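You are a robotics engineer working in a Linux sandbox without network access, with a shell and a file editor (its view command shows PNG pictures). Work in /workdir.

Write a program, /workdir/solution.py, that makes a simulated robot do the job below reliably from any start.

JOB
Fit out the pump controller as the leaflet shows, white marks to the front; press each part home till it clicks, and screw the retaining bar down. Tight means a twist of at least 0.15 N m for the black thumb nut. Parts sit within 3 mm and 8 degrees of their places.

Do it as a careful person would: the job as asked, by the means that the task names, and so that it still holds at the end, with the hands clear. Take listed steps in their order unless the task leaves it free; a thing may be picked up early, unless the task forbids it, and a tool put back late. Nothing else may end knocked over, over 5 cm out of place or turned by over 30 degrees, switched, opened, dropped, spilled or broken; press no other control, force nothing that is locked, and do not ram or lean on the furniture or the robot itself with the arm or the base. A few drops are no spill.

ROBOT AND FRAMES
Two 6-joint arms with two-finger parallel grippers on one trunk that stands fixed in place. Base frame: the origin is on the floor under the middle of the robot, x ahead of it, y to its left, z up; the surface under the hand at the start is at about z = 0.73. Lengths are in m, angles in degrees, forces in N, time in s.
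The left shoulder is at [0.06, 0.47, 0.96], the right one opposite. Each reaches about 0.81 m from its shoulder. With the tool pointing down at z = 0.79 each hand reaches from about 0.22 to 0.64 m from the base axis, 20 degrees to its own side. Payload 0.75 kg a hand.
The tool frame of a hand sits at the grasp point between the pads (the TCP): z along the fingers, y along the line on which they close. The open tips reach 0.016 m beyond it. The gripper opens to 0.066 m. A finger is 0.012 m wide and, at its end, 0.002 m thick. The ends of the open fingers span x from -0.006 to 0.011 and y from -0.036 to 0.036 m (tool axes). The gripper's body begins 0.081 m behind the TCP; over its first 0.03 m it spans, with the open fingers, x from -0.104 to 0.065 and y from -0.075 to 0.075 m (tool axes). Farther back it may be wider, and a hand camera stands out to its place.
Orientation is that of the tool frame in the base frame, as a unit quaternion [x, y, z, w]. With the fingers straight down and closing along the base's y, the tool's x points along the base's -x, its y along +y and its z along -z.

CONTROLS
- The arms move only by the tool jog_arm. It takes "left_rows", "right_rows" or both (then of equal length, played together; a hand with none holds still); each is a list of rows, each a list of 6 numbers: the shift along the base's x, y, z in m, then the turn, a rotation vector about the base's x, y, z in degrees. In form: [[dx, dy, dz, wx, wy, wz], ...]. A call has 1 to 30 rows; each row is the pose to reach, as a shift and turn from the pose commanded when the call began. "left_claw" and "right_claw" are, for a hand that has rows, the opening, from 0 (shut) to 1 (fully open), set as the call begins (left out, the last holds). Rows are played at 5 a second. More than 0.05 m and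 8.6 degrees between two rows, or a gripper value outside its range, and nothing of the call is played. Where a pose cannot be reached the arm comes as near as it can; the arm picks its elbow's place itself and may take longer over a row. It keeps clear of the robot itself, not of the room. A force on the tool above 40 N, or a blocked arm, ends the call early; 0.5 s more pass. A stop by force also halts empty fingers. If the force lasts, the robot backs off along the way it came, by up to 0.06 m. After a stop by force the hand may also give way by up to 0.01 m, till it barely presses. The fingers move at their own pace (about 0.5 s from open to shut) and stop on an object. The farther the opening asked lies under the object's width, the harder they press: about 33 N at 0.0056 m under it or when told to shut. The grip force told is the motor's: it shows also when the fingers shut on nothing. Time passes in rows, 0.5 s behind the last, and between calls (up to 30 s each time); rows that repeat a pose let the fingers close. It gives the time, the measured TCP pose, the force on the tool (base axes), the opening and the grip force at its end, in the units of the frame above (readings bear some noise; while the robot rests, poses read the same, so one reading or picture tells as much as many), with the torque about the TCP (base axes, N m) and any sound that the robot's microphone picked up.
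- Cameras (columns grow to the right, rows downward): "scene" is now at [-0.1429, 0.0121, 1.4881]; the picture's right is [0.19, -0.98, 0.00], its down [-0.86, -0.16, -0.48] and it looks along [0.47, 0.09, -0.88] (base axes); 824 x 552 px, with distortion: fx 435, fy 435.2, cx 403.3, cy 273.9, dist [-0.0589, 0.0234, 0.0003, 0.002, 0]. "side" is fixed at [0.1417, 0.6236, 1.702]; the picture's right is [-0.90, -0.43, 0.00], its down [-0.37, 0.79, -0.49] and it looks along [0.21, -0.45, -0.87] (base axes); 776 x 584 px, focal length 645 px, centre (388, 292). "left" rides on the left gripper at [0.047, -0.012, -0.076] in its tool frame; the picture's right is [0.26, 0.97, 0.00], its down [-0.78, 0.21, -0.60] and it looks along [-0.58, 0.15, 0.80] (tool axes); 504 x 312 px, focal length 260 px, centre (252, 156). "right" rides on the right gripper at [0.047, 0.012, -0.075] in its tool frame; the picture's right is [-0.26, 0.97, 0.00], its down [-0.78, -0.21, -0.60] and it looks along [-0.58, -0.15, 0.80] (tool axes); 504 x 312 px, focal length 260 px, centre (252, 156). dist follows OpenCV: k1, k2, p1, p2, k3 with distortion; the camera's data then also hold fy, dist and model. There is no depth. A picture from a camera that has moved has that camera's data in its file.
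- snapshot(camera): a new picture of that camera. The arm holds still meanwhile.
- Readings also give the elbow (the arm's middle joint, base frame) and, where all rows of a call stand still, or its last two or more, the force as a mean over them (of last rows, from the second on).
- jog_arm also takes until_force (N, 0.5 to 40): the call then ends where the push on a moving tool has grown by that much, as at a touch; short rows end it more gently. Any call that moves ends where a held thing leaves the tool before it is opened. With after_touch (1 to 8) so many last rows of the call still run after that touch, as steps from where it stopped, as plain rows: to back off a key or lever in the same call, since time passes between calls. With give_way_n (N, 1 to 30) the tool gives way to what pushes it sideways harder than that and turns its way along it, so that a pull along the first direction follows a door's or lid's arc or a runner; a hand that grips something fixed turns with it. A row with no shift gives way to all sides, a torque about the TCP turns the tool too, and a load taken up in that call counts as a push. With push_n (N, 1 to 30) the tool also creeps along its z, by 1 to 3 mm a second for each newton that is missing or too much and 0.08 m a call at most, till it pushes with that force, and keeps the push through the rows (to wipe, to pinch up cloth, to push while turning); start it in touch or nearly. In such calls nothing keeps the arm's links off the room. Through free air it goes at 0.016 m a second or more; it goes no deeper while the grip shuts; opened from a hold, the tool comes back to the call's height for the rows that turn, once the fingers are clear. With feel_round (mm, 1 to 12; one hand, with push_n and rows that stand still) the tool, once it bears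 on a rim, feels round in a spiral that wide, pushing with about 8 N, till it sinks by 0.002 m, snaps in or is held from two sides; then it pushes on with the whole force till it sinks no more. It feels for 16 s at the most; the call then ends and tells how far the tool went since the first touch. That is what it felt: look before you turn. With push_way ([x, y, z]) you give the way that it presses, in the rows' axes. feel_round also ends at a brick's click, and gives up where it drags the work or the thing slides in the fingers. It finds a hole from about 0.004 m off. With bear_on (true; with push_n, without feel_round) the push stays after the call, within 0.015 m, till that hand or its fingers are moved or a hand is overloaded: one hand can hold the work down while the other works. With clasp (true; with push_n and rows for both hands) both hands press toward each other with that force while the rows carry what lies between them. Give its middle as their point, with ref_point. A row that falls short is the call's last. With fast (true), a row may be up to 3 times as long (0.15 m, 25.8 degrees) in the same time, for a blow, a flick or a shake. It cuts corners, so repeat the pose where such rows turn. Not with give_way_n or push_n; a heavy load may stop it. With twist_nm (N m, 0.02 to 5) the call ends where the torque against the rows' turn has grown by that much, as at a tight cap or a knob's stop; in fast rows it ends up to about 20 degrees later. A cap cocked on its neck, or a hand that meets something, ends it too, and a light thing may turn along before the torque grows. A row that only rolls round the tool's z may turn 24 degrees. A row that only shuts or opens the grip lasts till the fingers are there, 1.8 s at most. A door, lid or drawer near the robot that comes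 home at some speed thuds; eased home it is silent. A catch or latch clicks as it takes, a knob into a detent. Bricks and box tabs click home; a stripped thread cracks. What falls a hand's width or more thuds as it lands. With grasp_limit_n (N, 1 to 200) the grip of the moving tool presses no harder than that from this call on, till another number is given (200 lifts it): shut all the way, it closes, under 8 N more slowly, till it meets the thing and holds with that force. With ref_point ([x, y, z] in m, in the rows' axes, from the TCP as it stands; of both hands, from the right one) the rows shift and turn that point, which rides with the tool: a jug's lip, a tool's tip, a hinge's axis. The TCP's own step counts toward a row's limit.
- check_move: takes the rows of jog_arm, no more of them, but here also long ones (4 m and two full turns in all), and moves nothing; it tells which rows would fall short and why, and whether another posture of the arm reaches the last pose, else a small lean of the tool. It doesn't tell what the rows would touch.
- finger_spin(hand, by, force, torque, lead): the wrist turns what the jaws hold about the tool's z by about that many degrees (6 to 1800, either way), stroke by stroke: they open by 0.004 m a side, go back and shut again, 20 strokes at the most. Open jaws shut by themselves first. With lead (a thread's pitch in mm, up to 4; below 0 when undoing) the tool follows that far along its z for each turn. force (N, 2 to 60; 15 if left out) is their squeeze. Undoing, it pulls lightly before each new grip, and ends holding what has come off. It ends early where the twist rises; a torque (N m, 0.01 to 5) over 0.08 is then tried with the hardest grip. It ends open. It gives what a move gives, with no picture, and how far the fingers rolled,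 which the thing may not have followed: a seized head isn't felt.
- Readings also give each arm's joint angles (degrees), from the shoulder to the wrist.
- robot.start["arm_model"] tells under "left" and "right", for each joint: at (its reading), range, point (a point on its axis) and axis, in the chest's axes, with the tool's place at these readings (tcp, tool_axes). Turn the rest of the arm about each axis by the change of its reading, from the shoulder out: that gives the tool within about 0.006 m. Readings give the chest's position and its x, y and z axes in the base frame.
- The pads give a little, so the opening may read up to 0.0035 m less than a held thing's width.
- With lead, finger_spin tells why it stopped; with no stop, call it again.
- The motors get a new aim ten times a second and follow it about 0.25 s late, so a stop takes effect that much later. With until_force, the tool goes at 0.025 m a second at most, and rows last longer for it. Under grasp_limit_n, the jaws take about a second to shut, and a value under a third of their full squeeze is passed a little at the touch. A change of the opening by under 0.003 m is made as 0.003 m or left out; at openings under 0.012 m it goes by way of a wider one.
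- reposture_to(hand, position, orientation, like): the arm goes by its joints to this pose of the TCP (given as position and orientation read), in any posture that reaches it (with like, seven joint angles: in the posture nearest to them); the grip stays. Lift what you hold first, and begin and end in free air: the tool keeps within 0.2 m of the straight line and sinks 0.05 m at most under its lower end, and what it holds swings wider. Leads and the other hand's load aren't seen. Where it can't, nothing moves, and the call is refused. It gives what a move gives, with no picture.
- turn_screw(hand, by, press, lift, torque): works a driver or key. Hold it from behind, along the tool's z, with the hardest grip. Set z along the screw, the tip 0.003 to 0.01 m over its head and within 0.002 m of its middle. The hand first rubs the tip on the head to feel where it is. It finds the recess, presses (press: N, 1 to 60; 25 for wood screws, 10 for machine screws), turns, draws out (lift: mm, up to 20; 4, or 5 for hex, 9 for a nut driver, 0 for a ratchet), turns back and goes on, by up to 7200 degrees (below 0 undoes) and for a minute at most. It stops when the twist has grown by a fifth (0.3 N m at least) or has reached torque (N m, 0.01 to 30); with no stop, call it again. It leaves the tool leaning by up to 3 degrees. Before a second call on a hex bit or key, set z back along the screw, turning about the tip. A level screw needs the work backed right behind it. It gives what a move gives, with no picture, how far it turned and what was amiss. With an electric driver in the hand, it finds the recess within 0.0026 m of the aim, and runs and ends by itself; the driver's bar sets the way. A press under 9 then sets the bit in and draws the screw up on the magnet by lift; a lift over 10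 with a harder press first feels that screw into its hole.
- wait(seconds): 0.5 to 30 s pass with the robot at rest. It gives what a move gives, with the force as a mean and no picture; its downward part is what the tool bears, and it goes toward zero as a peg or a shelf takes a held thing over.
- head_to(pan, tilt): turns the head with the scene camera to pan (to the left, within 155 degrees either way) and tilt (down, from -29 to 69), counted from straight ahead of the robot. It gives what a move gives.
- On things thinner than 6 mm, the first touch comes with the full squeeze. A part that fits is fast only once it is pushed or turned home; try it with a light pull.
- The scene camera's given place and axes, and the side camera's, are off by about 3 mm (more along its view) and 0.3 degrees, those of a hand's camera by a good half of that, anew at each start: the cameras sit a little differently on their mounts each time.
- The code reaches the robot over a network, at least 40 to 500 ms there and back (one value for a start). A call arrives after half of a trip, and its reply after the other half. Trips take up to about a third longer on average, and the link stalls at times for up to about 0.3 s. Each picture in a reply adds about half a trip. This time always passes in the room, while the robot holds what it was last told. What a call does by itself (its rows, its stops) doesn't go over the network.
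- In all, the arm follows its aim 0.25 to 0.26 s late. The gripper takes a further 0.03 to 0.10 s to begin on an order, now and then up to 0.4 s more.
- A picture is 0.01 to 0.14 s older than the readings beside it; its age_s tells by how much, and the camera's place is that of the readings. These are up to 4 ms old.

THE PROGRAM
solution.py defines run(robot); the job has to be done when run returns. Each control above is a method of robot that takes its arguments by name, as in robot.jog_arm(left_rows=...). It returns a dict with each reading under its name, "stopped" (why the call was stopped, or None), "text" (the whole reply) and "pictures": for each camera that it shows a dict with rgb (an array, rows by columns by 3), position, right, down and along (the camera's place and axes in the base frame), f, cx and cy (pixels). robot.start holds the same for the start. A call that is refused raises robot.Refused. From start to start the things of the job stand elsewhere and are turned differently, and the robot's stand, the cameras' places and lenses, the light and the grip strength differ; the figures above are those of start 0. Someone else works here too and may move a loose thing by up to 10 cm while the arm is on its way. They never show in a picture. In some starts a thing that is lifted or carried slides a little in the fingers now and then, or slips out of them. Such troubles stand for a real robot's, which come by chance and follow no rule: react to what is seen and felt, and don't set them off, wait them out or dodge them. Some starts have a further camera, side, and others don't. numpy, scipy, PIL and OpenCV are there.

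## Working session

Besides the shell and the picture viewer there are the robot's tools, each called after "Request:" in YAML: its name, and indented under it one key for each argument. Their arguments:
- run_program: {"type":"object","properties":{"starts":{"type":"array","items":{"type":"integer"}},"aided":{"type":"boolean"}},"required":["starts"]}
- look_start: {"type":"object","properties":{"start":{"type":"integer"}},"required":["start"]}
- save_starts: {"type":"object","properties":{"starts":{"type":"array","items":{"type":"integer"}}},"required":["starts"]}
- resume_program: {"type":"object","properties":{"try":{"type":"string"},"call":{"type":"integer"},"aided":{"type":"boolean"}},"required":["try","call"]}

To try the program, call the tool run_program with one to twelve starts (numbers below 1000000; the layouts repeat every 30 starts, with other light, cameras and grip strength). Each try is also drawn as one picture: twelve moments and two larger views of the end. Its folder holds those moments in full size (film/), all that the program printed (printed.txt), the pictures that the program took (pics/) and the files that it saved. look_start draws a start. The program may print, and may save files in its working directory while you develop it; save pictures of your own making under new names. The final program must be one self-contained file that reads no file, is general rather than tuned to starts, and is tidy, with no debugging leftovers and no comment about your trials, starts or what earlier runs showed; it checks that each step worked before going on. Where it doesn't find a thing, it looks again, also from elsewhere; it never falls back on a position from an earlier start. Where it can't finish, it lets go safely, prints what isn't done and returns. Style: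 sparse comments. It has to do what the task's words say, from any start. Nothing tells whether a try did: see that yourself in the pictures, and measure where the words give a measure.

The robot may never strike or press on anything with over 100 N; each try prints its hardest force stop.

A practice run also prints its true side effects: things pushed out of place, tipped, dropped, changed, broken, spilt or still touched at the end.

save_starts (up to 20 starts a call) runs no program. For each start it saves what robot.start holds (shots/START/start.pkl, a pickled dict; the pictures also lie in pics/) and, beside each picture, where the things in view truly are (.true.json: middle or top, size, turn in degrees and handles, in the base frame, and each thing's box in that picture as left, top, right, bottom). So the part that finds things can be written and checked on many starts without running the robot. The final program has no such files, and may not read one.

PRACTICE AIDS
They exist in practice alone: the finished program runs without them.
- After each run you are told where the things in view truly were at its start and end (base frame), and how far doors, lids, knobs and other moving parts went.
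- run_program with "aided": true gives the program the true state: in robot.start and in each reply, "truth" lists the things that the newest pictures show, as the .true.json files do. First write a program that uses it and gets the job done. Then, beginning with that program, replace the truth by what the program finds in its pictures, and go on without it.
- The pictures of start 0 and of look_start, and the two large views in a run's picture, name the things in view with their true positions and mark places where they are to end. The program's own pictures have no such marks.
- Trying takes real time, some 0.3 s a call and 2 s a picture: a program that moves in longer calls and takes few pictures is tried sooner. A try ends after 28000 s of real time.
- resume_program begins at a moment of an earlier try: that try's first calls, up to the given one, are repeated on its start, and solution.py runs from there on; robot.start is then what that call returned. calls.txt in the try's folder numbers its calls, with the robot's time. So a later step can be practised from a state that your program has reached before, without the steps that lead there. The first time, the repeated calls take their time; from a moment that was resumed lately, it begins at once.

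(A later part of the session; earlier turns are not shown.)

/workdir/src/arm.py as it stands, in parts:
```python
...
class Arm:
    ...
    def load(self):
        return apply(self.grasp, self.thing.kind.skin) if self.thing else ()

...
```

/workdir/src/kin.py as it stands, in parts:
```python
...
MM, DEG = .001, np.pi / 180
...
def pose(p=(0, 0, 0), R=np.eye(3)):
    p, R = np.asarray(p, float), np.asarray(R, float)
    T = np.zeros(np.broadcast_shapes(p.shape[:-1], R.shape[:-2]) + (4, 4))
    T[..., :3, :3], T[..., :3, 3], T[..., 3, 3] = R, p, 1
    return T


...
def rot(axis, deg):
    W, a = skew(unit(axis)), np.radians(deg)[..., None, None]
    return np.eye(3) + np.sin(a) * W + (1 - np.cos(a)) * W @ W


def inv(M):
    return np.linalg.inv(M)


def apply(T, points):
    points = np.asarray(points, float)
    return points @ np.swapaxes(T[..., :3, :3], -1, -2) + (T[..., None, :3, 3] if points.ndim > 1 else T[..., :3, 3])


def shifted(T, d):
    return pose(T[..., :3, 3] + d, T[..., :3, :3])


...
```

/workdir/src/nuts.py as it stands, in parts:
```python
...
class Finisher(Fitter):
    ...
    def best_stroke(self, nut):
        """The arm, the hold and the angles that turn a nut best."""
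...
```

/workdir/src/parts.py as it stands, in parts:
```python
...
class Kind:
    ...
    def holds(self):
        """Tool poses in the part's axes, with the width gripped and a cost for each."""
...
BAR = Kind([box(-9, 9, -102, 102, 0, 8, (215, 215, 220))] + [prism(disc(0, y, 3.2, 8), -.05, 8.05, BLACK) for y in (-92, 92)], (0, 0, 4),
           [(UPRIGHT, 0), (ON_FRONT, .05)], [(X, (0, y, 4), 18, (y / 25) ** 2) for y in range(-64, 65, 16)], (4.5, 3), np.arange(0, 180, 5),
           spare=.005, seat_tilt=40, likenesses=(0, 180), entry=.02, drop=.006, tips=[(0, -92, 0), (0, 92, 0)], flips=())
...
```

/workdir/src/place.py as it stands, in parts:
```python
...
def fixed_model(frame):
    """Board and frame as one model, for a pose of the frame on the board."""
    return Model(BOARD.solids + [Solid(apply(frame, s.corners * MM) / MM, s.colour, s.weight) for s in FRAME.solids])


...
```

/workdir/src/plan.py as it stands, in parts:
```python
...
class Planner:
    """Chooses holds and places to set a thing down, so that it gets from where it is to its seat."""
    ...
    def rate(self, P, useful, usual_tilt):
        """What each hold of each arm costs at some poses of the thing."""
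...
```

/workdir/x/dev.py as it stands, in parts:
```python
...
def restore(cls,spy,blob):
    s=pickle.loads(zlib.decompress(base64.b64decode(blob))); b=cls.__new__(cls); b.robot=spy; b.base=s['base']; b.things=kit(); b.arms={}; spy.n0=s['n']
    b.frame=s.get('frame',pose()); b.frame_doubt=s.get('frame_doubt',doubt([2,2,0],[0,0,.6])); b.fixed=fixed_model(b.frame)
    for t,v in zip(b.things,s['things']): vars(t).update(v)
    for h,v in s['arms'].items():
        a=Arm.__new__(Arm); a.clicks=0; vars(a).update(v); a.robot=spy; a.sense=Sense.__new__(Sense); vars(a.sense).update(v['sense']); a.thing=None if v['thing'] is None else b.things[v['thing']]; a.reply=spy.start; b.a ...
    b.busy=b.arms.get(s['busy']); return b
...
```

```bash
cd /workdir && cat > t6.py <<'E'
from t5 import *
R=load('032_start3'); e=R['extra'][0]; b=restore(e[1]); th=b.things[e[2]]
print(b.base[:3,3], b.frame[:3,3])
BAR.grips=[(X, (0, y, 4), 18, (y / 40) ** 2) for y in range(-80, 81, 8)]
for dx in -.02,-.03,-.04:
  for roll in 0,5:
    move=pose([dx,0,0])@inv(b.frame); b.frame=move@b.frame; b.fixed=fixed_model(b.frame)
    for t in b.things:
        t.seat=move@t.seat
        if t.done: t.pose=t.seat
    P=Planner(b,th)
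    goals=th.seat@pose(R=rot(Y,-roll))@th.kind.likenesses
    last=P.rate(shifted(goals,Z*(.006)),True,40); first=P.rate(th.pose[None],True,50)
    ok=np.argwhere(np.isfinite(last)); both=np.isfinite(last+first)
    print(dx,roll,len(ok),both.sum(),round(float((last+first).min()),1),sorted({(int(round(apply(goals[g]@P.holds[h],[0,0,0])[1]/MM/8)*8),int(round(np.arccos(-(goals[g]@P.holds[h])[2,2])/DEG))) for g,a,h in ok})[:14])
  for nut in b.things[-2:]:
    try: a,h,ang=b.best_stroke(nut); print('   ',a.hand,round(np.arccos(-h[2,2])/DEG),ang[0]-ang[-1])
    except Trouble as e: print(e)
E
python t6.py
```

```text
[-0.592  0.001 -0.736] [-0.005  0.001  0.   ]
-0.02 0 44 14 8.9 [(144, 40), (152, 35), (152, 40), (152, 45), (152, 50), (152, 55), (152, 60), (160, 55), (160, 60)]
-0.02 5 60 26 7.9 [(144, 30), (144, 35), (144, 40), (152, 25), (152, 30), (152, 35), (152, 40), (152, 45), (152, 50), (152, 55), (152, 60), (160, 55), (160, 60)]
    left 35 120.0
    right 45 48.0
-0.03 0 52 18 8.3 [(144, 35), (144, 40), (152, 30), (152, 35), (152, 40), (152, 45), (152, 50), (152, 55), (152, 60), (160, 55), (160, 60)]
-0.03 5 68 26 7.5 [(144, 25), (144, 30), (144, 35), (144, 40), (152, 21), (152, 25), (152, 30), (152, 35), (152, 40), (152, 45), (152, 50), (152, 55), (152, 60), (160, 55)]
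    left 30 120.0
    right 40 54.0
-0.04 0 64 24 7.8 [(144, 25), (144, 30), (144, 35), (144, 40), (152, 25), (152, 30), (152, 35), (152, 40), (152, 45), (152, 50), (152, 55), (152, 60), (160, 55), (160, 60)]
-0.04 5 76 33 7.2 [(144, 21), (144, 25), (144, 30), (144, 35), (144, 40), (152, 16), (152, 21), (152, 25), (152, 30), (152, 35), (152, 40), (152, 45), (152, 50), (152, 55)]
    left 30 132.0
    right 40 66.0
```

```bash
cd /workdir && ls && cat src/ORDER && wc -l src/*.py x/*.py && cat src/kin.py src/solids.py
```

```text
ba.py
ba2.py
blob.py
build.py
calls.py
crop.py
crops.py
devlib.py
ed.py
explore_lib.py
lg.py
mont.py
old
ortho.py
pics
pv.py
refine.py
runs
shots
solution.py
src
start0
stats.py
t.py
t1.py
t2.py
t3.py
t4.py
t5.py
t6.py
t7.py
table.txt
tabulate.py
tplan.py
treg.py
tstroke.py
v
views.py
x
kin solids place arm parts find base plan work fit nuts main
    320 src/arm.py
    237 src/base.py
    168 src/find.py
    159 src/fit.py
    143 src/kin.py
     78 src/main.py
    100 src/nuts.py
    103 src/parts.py
     56 src/place.py
     85 src/plan.py
    286 src/solids.py
     89 src/work.py
      1 x/blob.py
     28 x/collect.py
    104 x/dev.py
     32 x/e1.py
     22 x/e2.py
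     17 x/e3.py
     11 x/e4.py
     12 x/e5.py
     15 x/e6.py
     80 x/e7.py
     17 x/full.py
     15 x/servo.py
     11 x/spy.py
   2189 total
import contextlib
import functools
import itertools

import numpy as np
import cv2
from scipy.optimize import linear_sum_assignment
from scipy.spatial import ConvexHull
from scipy.spatial.transform import Rotation

X, Y, Z = np.eye(3)
HANDS = ('left', 'right')
MM, DEG = .001, np.pi / 180
rng = np.random.default_rng(1)


class Trouble(Exception):
    """A step did not work."""


class Lost(Exception):
    """The thing has left the fingers."""


# Poses are 4 x 4 matrices, twists a shift and a rotation vector; most helpers also take stacks of them.

def norm(v):
    return np.linalg.norm(v, axis=-1)


def unit(v):
    return np.asarray(v, float) / norm(v)[..., None]


def skew(v):
    return np.cross(np.eye(3), np.asarray(v, float)[..., None, :])


def pose(p=(0, 0, 0), R=np.eye(3)):
    p, R = np.asarray(p, float), np.asarray(R, float)
    T = np.zeros(np.broadcast_shapes(p.shape[:-1], R.shape[:-2]) + (4, 4))
    T[..., :3, :3], T[..., :3, 3], T[..., 3, 3] = R, p, 1
    return T


def screw(twist):
    twist = np.asarray(twist, float)
    W, a = skew(twist[..., 3:]), norm(twist[..., 3:])[..., None, None] + 1e-5
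    b, c = (1 - np.cos(a)) / a ** 2, (a - np.sin(a)) / a ** 3
    return pose(((np.eye(3) + b * W + c * W @ W) @ twist[..., :3, None])[..., 0], np.eye(3) + np.sin(a) / a * W + b * W @ W)


def unscrew(T):
    w = Rotation.from_matrix(T[:3, :3]).as_rotvec()
    return np.r_[np.linalg.solve(screw(np.c_[np.eye(3), [w] * 3])[:, :3, 3].T, T[:3, 3]), w]


def rot(axis, deg):
    W, a = skew(unit(axis)), np.radians(deg)[..., None, None]
    return np.eye(3) + np.sin(a) * W + (1 - np.cos(a)) * W @ W


def inv(M):
    return np.linalg.inv(M)


def apply(T, points):
    points = np.asarray(points, float)
    return points @ np.swapaxes(T[..., :3, :3], -1, -2) + (T[..., None, :3, 3] if points.ndim > 1 else T[..., :3, 3])


def shifted(T, d):
    return pose(T[..., :3, 3] + d, T[..., :3, :3])


def adjoint(T):
    R = T[:3, :3]
    return np.block([[R, skew(T[:3, 3]) @ R], [np.zeros((3, 3)), R]])


def carried(T, spread):
    """A covariance of twists in T's own axes, in the axes that T is given in."""
    return adjoint(T) @ spread @ adjoint(T).T


def doubt(shift, turn):
    """The covariance of a twist from its deviations in mm and degrees."""
    return np.diag(np.r_[np.ones(3) * shift * MM, np.ones(3) * turn * DEG] ** 2)


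def turn_between(A, B):
    return Rotation.from_matrix(B[..., :3, :3] @ np.swapaxes(A[..., :3, :3], -1, -2)).as_rotvec()


def gap_between(A, B):
    """Distance in mm and angle in degrees."""
    return norm(B[..., :3, 3] - A[..., :3, 3]) / MM, norm(turn_between(A, B)) / DEG


def between(A, B, share):
    turned = screw(np.multiply.outer(share, np.r_[0, 0, 0, turn_between(A, B)]))[..., :3, :3] @ A[:3, :3]
    return pose(A[:3, 3] + np.multiply.outer(share, B[:3, 3] - A[:3, 3]), turned)


def grid(*axes):
    return [a.ravel() for a in np.meshgrid(*axes, indexing='ij')]


DOWN = np.diag([-1., 1, -1])
SHOULDER = {'left': np.array([.06, .47, .96]), 'right': np.array([.06, -.47, .96])}
SIGN = {'left': np.array([-1, 1, 1, -1, 1, -1]), 'right': np.ones(6)}
UPPER, FORE, HAND, CRANK = .3059, .3, .2, 11.31
LOWEST, HIGHEST = np.array([[-150, -98, 26, -168, 10, -168], [150, 66, 172, 168, 120, 168]]) * DEG
FLANGE = np.array([[0., 0, 1], [0, 1, 0], [-1, 0, 0]])


def chain(hand, q):
    """Joint points, joint axes and tool pose in the base frame."""
    d = np.moveaxis(q, -1, 0) / DEG
    R1 = rot(Z, d[0])
    elbow = SHOULDER[hand] + R1 @ rot(Y, d[1] + CRANK) @ Z * UPPER
    R3 = R1 @ rot(Y, d[1] + d[2] - 90)
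    wrist = elbow + R3 @ X * FORE
    R5 = R3 @ rot(X, d[3]) @ rot(Y, d[4])
    points = np.stack(np.broadcast_arrays(SHOULDER[hand], SHOULDER[hand], elbow, wrist, wrist, wrist), -2)
    axes = np.stack([R1 @ Z, R1 @ Y, R1 @ Y, R3 @ X, R5 @ Y, R5 @ X], -2)
    return points, axes, pose(wrist + R5 @ X * HAND, R5 @ rot(X, d[5]) @ FLANGE)


def solve(hand, T):
    """Joint angles for a tool pose in the base frame; out of reach, the elbow is stretched."""
    w = T[..., :3, 3] - HAND * T[..., :3, 2] - SHOULDER[hand]
    yaw = np.arctan2(w[..., 1], w[..., 0])
    bend = np.arccos(np.clip((norm(w) ** 2 - UPPER ** 2 - FORE ** 2) / (2 * UPPER * FORE), -1, 1))
    lean = np.arctan2(norm(w[..., :2]), w[..., 2]) - np.arctan2(FORE * np.sin(bend), UPPER + FORE * np.cos(bend))
    M = np.swapaxes(rot(Z, yaw / DEG) @ rot(Y, (lean + bend) / DEG - 90), -1, -2) @ T[..., :3, :3] @ FLANGE.T
    return np.stack([yaw, lean - CRANK * DEG, bend + CRANK * DEG, np.arctan2(M[..., 1, 0], -M[..., 2, 0]),
                     np.arccos(np.clip(M[..., 0, 0], -1, 1)), np.arctan2(M[..., 0, 1], M[..., 0, 2])], -1)


def jacobian(hand, q):
    points, axes, T = chain(hand, q)
    return np.vstack([np.cross(axes, T[:3, 3] - points).T, axes.T])


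class Solid:
    """The convex hull of some corners (mm); weight tells how much its edges count in a fit."""

    def __init__(self, corners, colour, weight=1.):
        self.corners, self.colour, self.weight = np.asarray(corners, float), np.array(colour, float), weight
        hull = ConvexHull(self.corners)
        faces = hull.equations * [1, 1, 1, -1]
        kind = (faces[:, :3] @ faces[:, :3].T > .9999).argmax(1)
        self.planes = faces[np.unique(kind)]
        self.edges = [np.delete(s, k) for i, s in enumerate(hull.simplices) for k, j in enumerate(hull.neighbors[i])
                      if j > i and kind[i] != kind[j]]


def prism(outline, z0, z1, colour, weight=1.):
    return Solid([(x, y, z) for z in (z0, z1) for x, y in outline], colour, weight)


def oblong(x0, x1, y0, y1):
    return [(x0, y0), (x1, y0), (x1, y1), (x0, y1)]


def box(x0, x1, y0, y1, z0, z1, colour, weight=1.):
    return prism(oblong(x0, x1, y0, y1), z0, z1, colour, weight)


def disc(x, y, r, n):
    a = np.arange(n) * 2 * np.pi / n
    return np.c_[x + r * np.cos(a), y + r * np.sin(a)]


def ring(outer, inner, z0, z1, colour, weight=1.):
    return [prism([outer[i - 1], outer[i], inner[i], inner[i - 1]], z0, z1, colour, weight) for i in range(len(outer))]


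class Model:
    """Solids given in mm, kept in m, with points along their edges."""

    def __init__(self, solids, spacing=1.5):
        self.solids = solids
        most = max(len(s.planes) for s in solids)
        self.planes = np.array([np.vstack([s.planes] + [s.planes[:1]] * (most - len(s.planes))) for s in solids]) * [1, 1, 1, .001]
        self.low = np.array([s.corners.min(0) for s in solids]) / 1000
        self.high = np.array([s.corners.max(0) for s in solids]) / 1000
        self.colours = np.array([s.colour for s in solids])
        self.corners = np.vstack([s.corners for s in solids]) / 1000
        first = np.cumsum([0] + [len(s.corners) for s in solids])
        rows = []
        for k, s in enumerate(solids):
            for a, b in s.edges if s.weight else ():
                n = int(np.linalg.norm(s.corners[a] - s.corners[b]) / spacing)
                rows += [(a + first[k], b + first[k], (i + .5) / n, s.weight, k) for i in range(n)]
        rows = np.array(rows).reshape(-1, 5)
        self.ends, self.along, self.weights, self.owner = rows[:, :2].astype(int), rows[:, 2], rows[:, 3], rows[:, 4].astype(int)
        a, b = self.corners[self.ends[:, 0]], self.corners[self.ends[:, 1]]
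        self.points, self.tangents = a + (b - a) * self.along[:, None], unit(b - a)

    def cast(self, origin, rays):
        """Distance, solid and face normal of the first thing each ray meets."""
        depth, which, normal = np.full(len(rays), np.inf), np.full(len(rays), -1), np.zeros((len(rays), 3))
        step = 1 / np.where(np.abs(rays) < 1e-9, 1e-9, rays).astype('f4')
        near, far = np.float32(0), np.float32(np.inf)
        for k in range(3):
            a = np.outer(step[:, k], (self.low[:, k] - origin[k]).astype('f4'))
            b = np.outer(step[:, k], (self.high[:, k] - origin[k]).astype('f4'))
            near, far = np.maximum(near, np.minimum(a, b)), np.minimum(far, np.maximum(a, b))
        i, j = np.nonzero(near <= far)
        rate = np.einsum('nfk,nk->nf', self.planes[j, :, :3], rays[i])
        rate[np.abs(rate) < 1e-12] = 1e-12
        t = (self.planes[..., 3] - self.planes[..., :3] @ origin)[j] / rate
        enter = np.where(rate < 0, t, -np.inf)
        face, t0 = enter.argmax(1), enter.max(1)
        hit = np.flatnonzero((t0 < np.where(rate > 0, t, np.inf).min(1)) & (t0 > 0))
        hit = hit[np.argsort(-t0[hit])]
        depth[i[hit]], which[i[hit]], normal[i[hit]] = t0[hit], j[hit], self.planes[j[hit], face[hit], :3]
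        return depth, which, normal

    def distance(self, points, within):
        """A lower bound of each point's distance to the model, below zero inside it."""
        p = points.reshape(-1, 3)
        d = np.full(len(p), within)
        x, y, z = np.ascontiguousarray(p.T)
        for k in np.flatnonzero(np.all((self.low < p.max(0) + within) & (self.high > p.min(0) - within), 1)):
            low, high = self.low[k] - within, self.high[k] + within
            i = np.flatnonzero((z < high[2]) & (y > low[1]) & (y < high[1]) & (x > low[0]) & (x < high[0]))
            d[i] = np.minimum(d[i], (self.planes[k, :, :3] @ p[i].T - self.planes[k, :, 3:]).max(0))
        return d.reshape(points.shape[:-1])

    def skin(self, spacing):
        """Points about this far apart (mm) on the model's surface."""
        points = [self.corners]
        for s in self.solids:
            for a, b, c in s.corners[ConvexHull(s.corners).simplices]:
                n = int(max(norm(a - b), norm(b - c), norm(c - a)) / spacing * 2) + 1
                u, v = grid(np.arange(n + 1), np.arange(n + 1))
                points.append((a + np.outer(u, b - a) / n + np.outer(v, c - a) / n)[u + v <= n] * MM)
        points = np.vstack(points)
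        points = points[self.distance(points, MM) > -.1 * MM]
        outermost = points[np.argsort(-norm(points - points.mean(0)))]
        return outermost[np.unique(np.floor(outermost / (spacing * MM)), axis=0, return_index=True)[1]]


class Picture:
    def __init__(self, data):
        self.rgb = np.asarray(data['rgb'])[..., :3]
        self.told = pose(data['position'], Rotation.from_matrix(np.array([data['right'], data['down'], data['along']]).T).as_matrix())
        self.f = np.array([data['f'], data.get('fy', data['f'])])
        self.centre = np.array([data['cx'], data['cy']]) - .5
        self.dist = np.asarray(data.get('dist', np.zeros(5)), float)
        self.size = np.array(self.rgb.shape[1::-1])
        self.tone = cv2.GaussianBlur(np.sqrt(self.rgb.astype('f4') + 6) * 16, (0, 0), .6)
        self.hidden = np.zeros(self.rgb.shape[:2], bool)
        self.blurs = {}

    def blurred(self, width):
        if width not in self.blurs:
            self.blurs[width] = cv2.GaussianBlur(self.tone, (0, 0), width)
        return self.blurs[width]

    def cover(self, model, T, margin):
        """The pixels that a model takes up, widened by a margin."""
        mask = np.zeros(self.rgb.shape[:2], 'u1')
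        for s in model.solids:
            px = np.clip(self.pixels(apply(T, s.corners * MM)), -2e4, 2e4)
            cv2.fillConvexPoly(mask, cv2.convexHull(np.rint(px * 16).astype('i4')), 1, shift=4)
        return cv2.dilate(mask, cv2.getStructuringElement(cv2.MORPH_ELLIPSE, (2 * margin + 1,) * 2)) > 0

    def warp(self, u):
        k1, k2, p1, p2, k3 = self.dist
        x, y = u[..., 0], u[..., 1]
        r = np.minimum(x * x + y * y, 2.5)
        g = 1 + r * (k1 + r * (k2 + r * k3))
        return np.stack([x * g + 2 * p1 * x * y + p2 * (r + 2 * x * x), y * g + p1 * (r + 2 * y * y) + 2 * p2 * x * y], -1)

    def pixels(self, q):
        """Pixels of points given in the camera's own axes."""
        u = q[..., :2] / np.maximum(q[..., 2:], 1e-4)
        return (self.warp(u) if self.dist.any() else u) * self.f + self.centre

    def rays(self, px):
        goal = u = (np.asarray(px, float) - self.centre) / self.f
        for _ in range(8 * int(self.dist.any())):
            u = u + goal - self.warp(u)
        return unit(np.concatenate([u, np.ones_like(u[..., :1])], -1))

    def shows(self, px, margin=2):
        inside = np.all((px > margin) & (px < self.size - 1 - margin), -1)
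        at = np.clip(np.rint(px), 0, self.size - 1).astype(int)
        return inside & ~self.hidden[at[..., 1], at[..., 0]]

    def sample(self, px, image=None):
        image = self.tone if image is None else image
        flat = np.asarray(px, 'f4').reshape(-1, 2)
        rows = np.vstack([flat, np.zeros((-len(flat) % 256 or 256, 2), 'f4')]).reshape(-1, 256, 2)
        got = cv2.remap(image, rows, None, cv2.INTER_LINEAR, borderMode=cv2.BORDER_REPLICATE)
        return got.reshape(-1, *image.shape[2:])[:len(flat)].reshape(np.shape(px)[:-1] + image.shape[2:])


def trace(things, rays):
    """Casts camera rays at (model, pose in the camera) pairs: depth, colour, normal, thing."""
    depth, colour = np.full(len(rays), np.inf), np.full((len(rays), 3), np.nan)
    normal, thing = np.zeros((len(rays), 3)), np.full(len(rays), -1)
    for k, (model, T) in enumerate(things):
        d, which, n = model.cast(inv(T)[:3, 3], rays @ T[:3, :3])
        m = d < depth
        depth[m], colour[m], normal[m], thing[m] = d[m], model.colours[which[m]], n[m] @ T[:3, :3].T, k
    return depth, colour, normal, thing


class Outline:
    """The visible edge points of the first of some things, with the colour step across each."""

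    def __init__(self, pic, things, most=900):
        model, T = things[0]
        q = apply(T, model.points)
        px = pic.pixels(q)
        way = pic.pixels(q + model.tangents @ T[:3, :3].T * .001) - px
        length = norm(way)
        i = np.flatnonzero((q[:, 2] > .02) & pic.shows(px, 3) & (length > 1e-3))
        share = np.cumsum(length[i] * np.sqrt(model.weights[i]))
        if len(i) > 3 * most:
            i = i[np.unique(np.searchsorted(share, np.linspace(0, share[-1], 3 * most)))]
        across = way[i, ::-1] * [1, -1] / length[i, None]
        d, c, n, _ = (v.reshape(2, len(i), *v.shape[1:]) for v in trace(things, pic.rays(np.vstack([px[i] - .25 * across, px[i] + .25 * across]))))
        far = norm(q[i])
        slack = .0006 + far * .004
        seen = (d.min(0) > far - slack) & (d.min(0) < far + 2 * slack)
        step = np.sqrt(c[1] + 6) * 16 - np.sqrt(c[0] + 6) * 16
        same = norm(step) < 1
        seen &= ~(same & (np.sum(n[0] * n[1], 1) > .8))
        self.index, self.px, self.across = i[seen], px[i][seen], across[seen]
        self.step, self.crease = np.nan_to_num(step[seen]), same[seen]
        self.points = model.points[self.index]
        self.weights = model.weights[self.index] * np.where(self.crease, .4, 1.)

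    def response(self, slope):
        """How well colour slopes (points, ..., 3) suit the expected steps; hue counts more than brightness."""
        trust = np.clip((norm(self.step) - 25) / 50, 0, .9).reshape((-1,) + (1,) * (slope.ndim - 2))
        signed = np.einsum('n...c,nc->n...', slope, unit(self.step - .7 * self.step.mean(1, keepdims=True) + 1e-6))
        return trust * np.maximum(signed, 0) + (1 - trust) * norm(slope)

    def peaks(self, pic, span):
        """Offsets across each edge point at which the picture has an edge, and their strengths."""
        s = np.arange(-span - 1.5, span + 1.6, .5)
        at = self.px[:, None] + s[:, None] * self.across[:, None]
        v = pic.sample(at)
        r = self.response(v[:, 3:] - v[:, :-3]) * pic.shows(at[:, 3:], 0) * pic.shows(at[:, :-3], 0)
        a, b, c = r[:, :-2], r[:, 1:-1], r[:, 2:]
        top = (b > a) & (b >= c) & (b > 5)
        offset = (s[3:] + s[:-3])[1:-1] / 2 + .25 * (a - c) / np.minimum(a - 2 * b + c, -1e-6) * top
        return offset, top * b ** 2 / (b ** 2 + 18 ** 2)


def pull(offset, strength, shift, width):
    """The offset that each edge point is drawn to, and how firmly."""
    w = strength ** 2 * np.exp(-.5 * ((offset - shift[:, None]) / width) ** 2)
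    total = w.sum(1)
    return (w * offset).sum(1) / (total + 1e-9), total / (total + .15)


def edge_rates(pic, T, outline):
    """Change of each edge point's offset with a twist of the thing."""
    moved = pic.pixels(apply(T @ screw(np.eye(6) * 1e-5), outline.points)) - pic.pixels(apply(T, outline.points))
    return np.einsum('knc,nc->nk', moved, outline.across) / 1e-5


def search(pic, things, spread, keep=1):
    """Poses of the first thing, within a covariance, at which its edges roughly suit the picture."""
    T = things[0][1]
    edges = Outline(pic, things, most=110)
    if len(edges.px) < 12:
        return [T]
    root = np.linalg.cholesky(spread)
    J = edge_rates(pic, T, edges) @ root
    sizes, ways = np.linalg.eigh(J.T @ J / len(J))
    sizes = np.sqrt(np.maximum(sizes, 1e-6))
    best, reach = np.zeros((1, 6)), np.full(6, 1.2)
    for blur in (4, 2.4, 1.4)[int(np.sum(sizes.max() < np.array([8, 3]))):]:
        count = int(np.clip(np.prod(1 + 2 * reach * sizes / blur) * 4, 200, 14000 if len(best) == 1 else 3000))
        u = np.repeat(best, count // len(best), 0)
        u = np.vstack([best, u + rng.normal(size=u.shape) * reach * np.clip(sizes / blur * 2, .3, 1)])
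        score = []
        for some in np.array_split(u, len(u) // 1000 + 1):
            px = pic.pixels(apply(T @ screw(some @ (root @ ways).T), edges.points)).transpose(1, 0, 2)
            step = edges.across[:, None] * blur
            r = edges.response(pic.sample(px + step, pic.blurred(blur)) - pic.sample(px - step, pic.blurred(blur)))
            score.append(edges.weights @ np.where(pic.shows(px), r / (r + 25), .15) / edges.weights.sum())
        score, chosen = np.concatenate(score) - .002 * norm(u) ** 2, []
        for _ in range(keep if blur < 2 else 3 * keep):
            chosen.append(u[score.argmax()])
            score[norm((u - chosen[-1]) * sizes) < 1.5 * blur] -= 1
        best, reach = np.array(chosen), np.minimum(reach, blur / sizes * .7)
    return list(T @ screw(best @ (root @ ways).T))


class Fit:
    """A thing's pose in a camera, drawn to the picture's edges from `start` and held by a guess and its covariance."""

    def __init__(self, pic, things, spread, start=None, spans=(4, 2.5, 2), edges_of=Outline):
        model, guess = things[0]
        self.pose, self.score, self.length, self.knowledge = guess if start is None else start, 0, 0, np.zeros((6, 6))
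        for span in spans:
            edges = edges_of(pic, [(model, self.pose)] + things[1:])
            if len(edges.px) < 12:
                self.score = 0
                break
            offset, strength = edges.peaks(pic, span)
            J, away, d = edge_rates(pic, self.pose, edges), unscrew(inv(guess) @ self.pose), np.zeros(6)
            self.length = len(np.unique(np.rint(edges.px / 4), axis=0)) * 3
            weights = edges.weights * min(self.length / 5, 150) / len(J)
            for width in np.geomspace(span / 1.5, max(.7, span / 4), 5):
                drawn, firm = pull(offset, strength, J @ d, width)
                self.knowledge, push = J.T @ (J * (firm * weights)[:, None]), J.T @ (firm * weights * drawn)
                d = np.linalg.solve(self.knowledge + inv(spread), push - np.linalg.solve(spread, away))
            self.pose = self.pose @ screw(d)
            self.score = pull(offset, strength, J @ d, .7)[1] @ weights / weights.sum()
        away = unscrew(inv(guess) @ self.pose)
        self.surprise = away @ np.linalg.solve(spread, away)
        self.noise = inv(self.knowledge + inv(doubt(100, 30)))
        self.measured = self.pose @ screw(self.noise @ np.linalg.solve(spread, away))


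def best_fit(pic, things, spread, keep=2):
    fits = [Fit(pic, things, spread, start) for start in search(pic, things, spread, keep) + [None]]
    return max(fits, key=lambda f: f.score - .002 * f.surprise)
```

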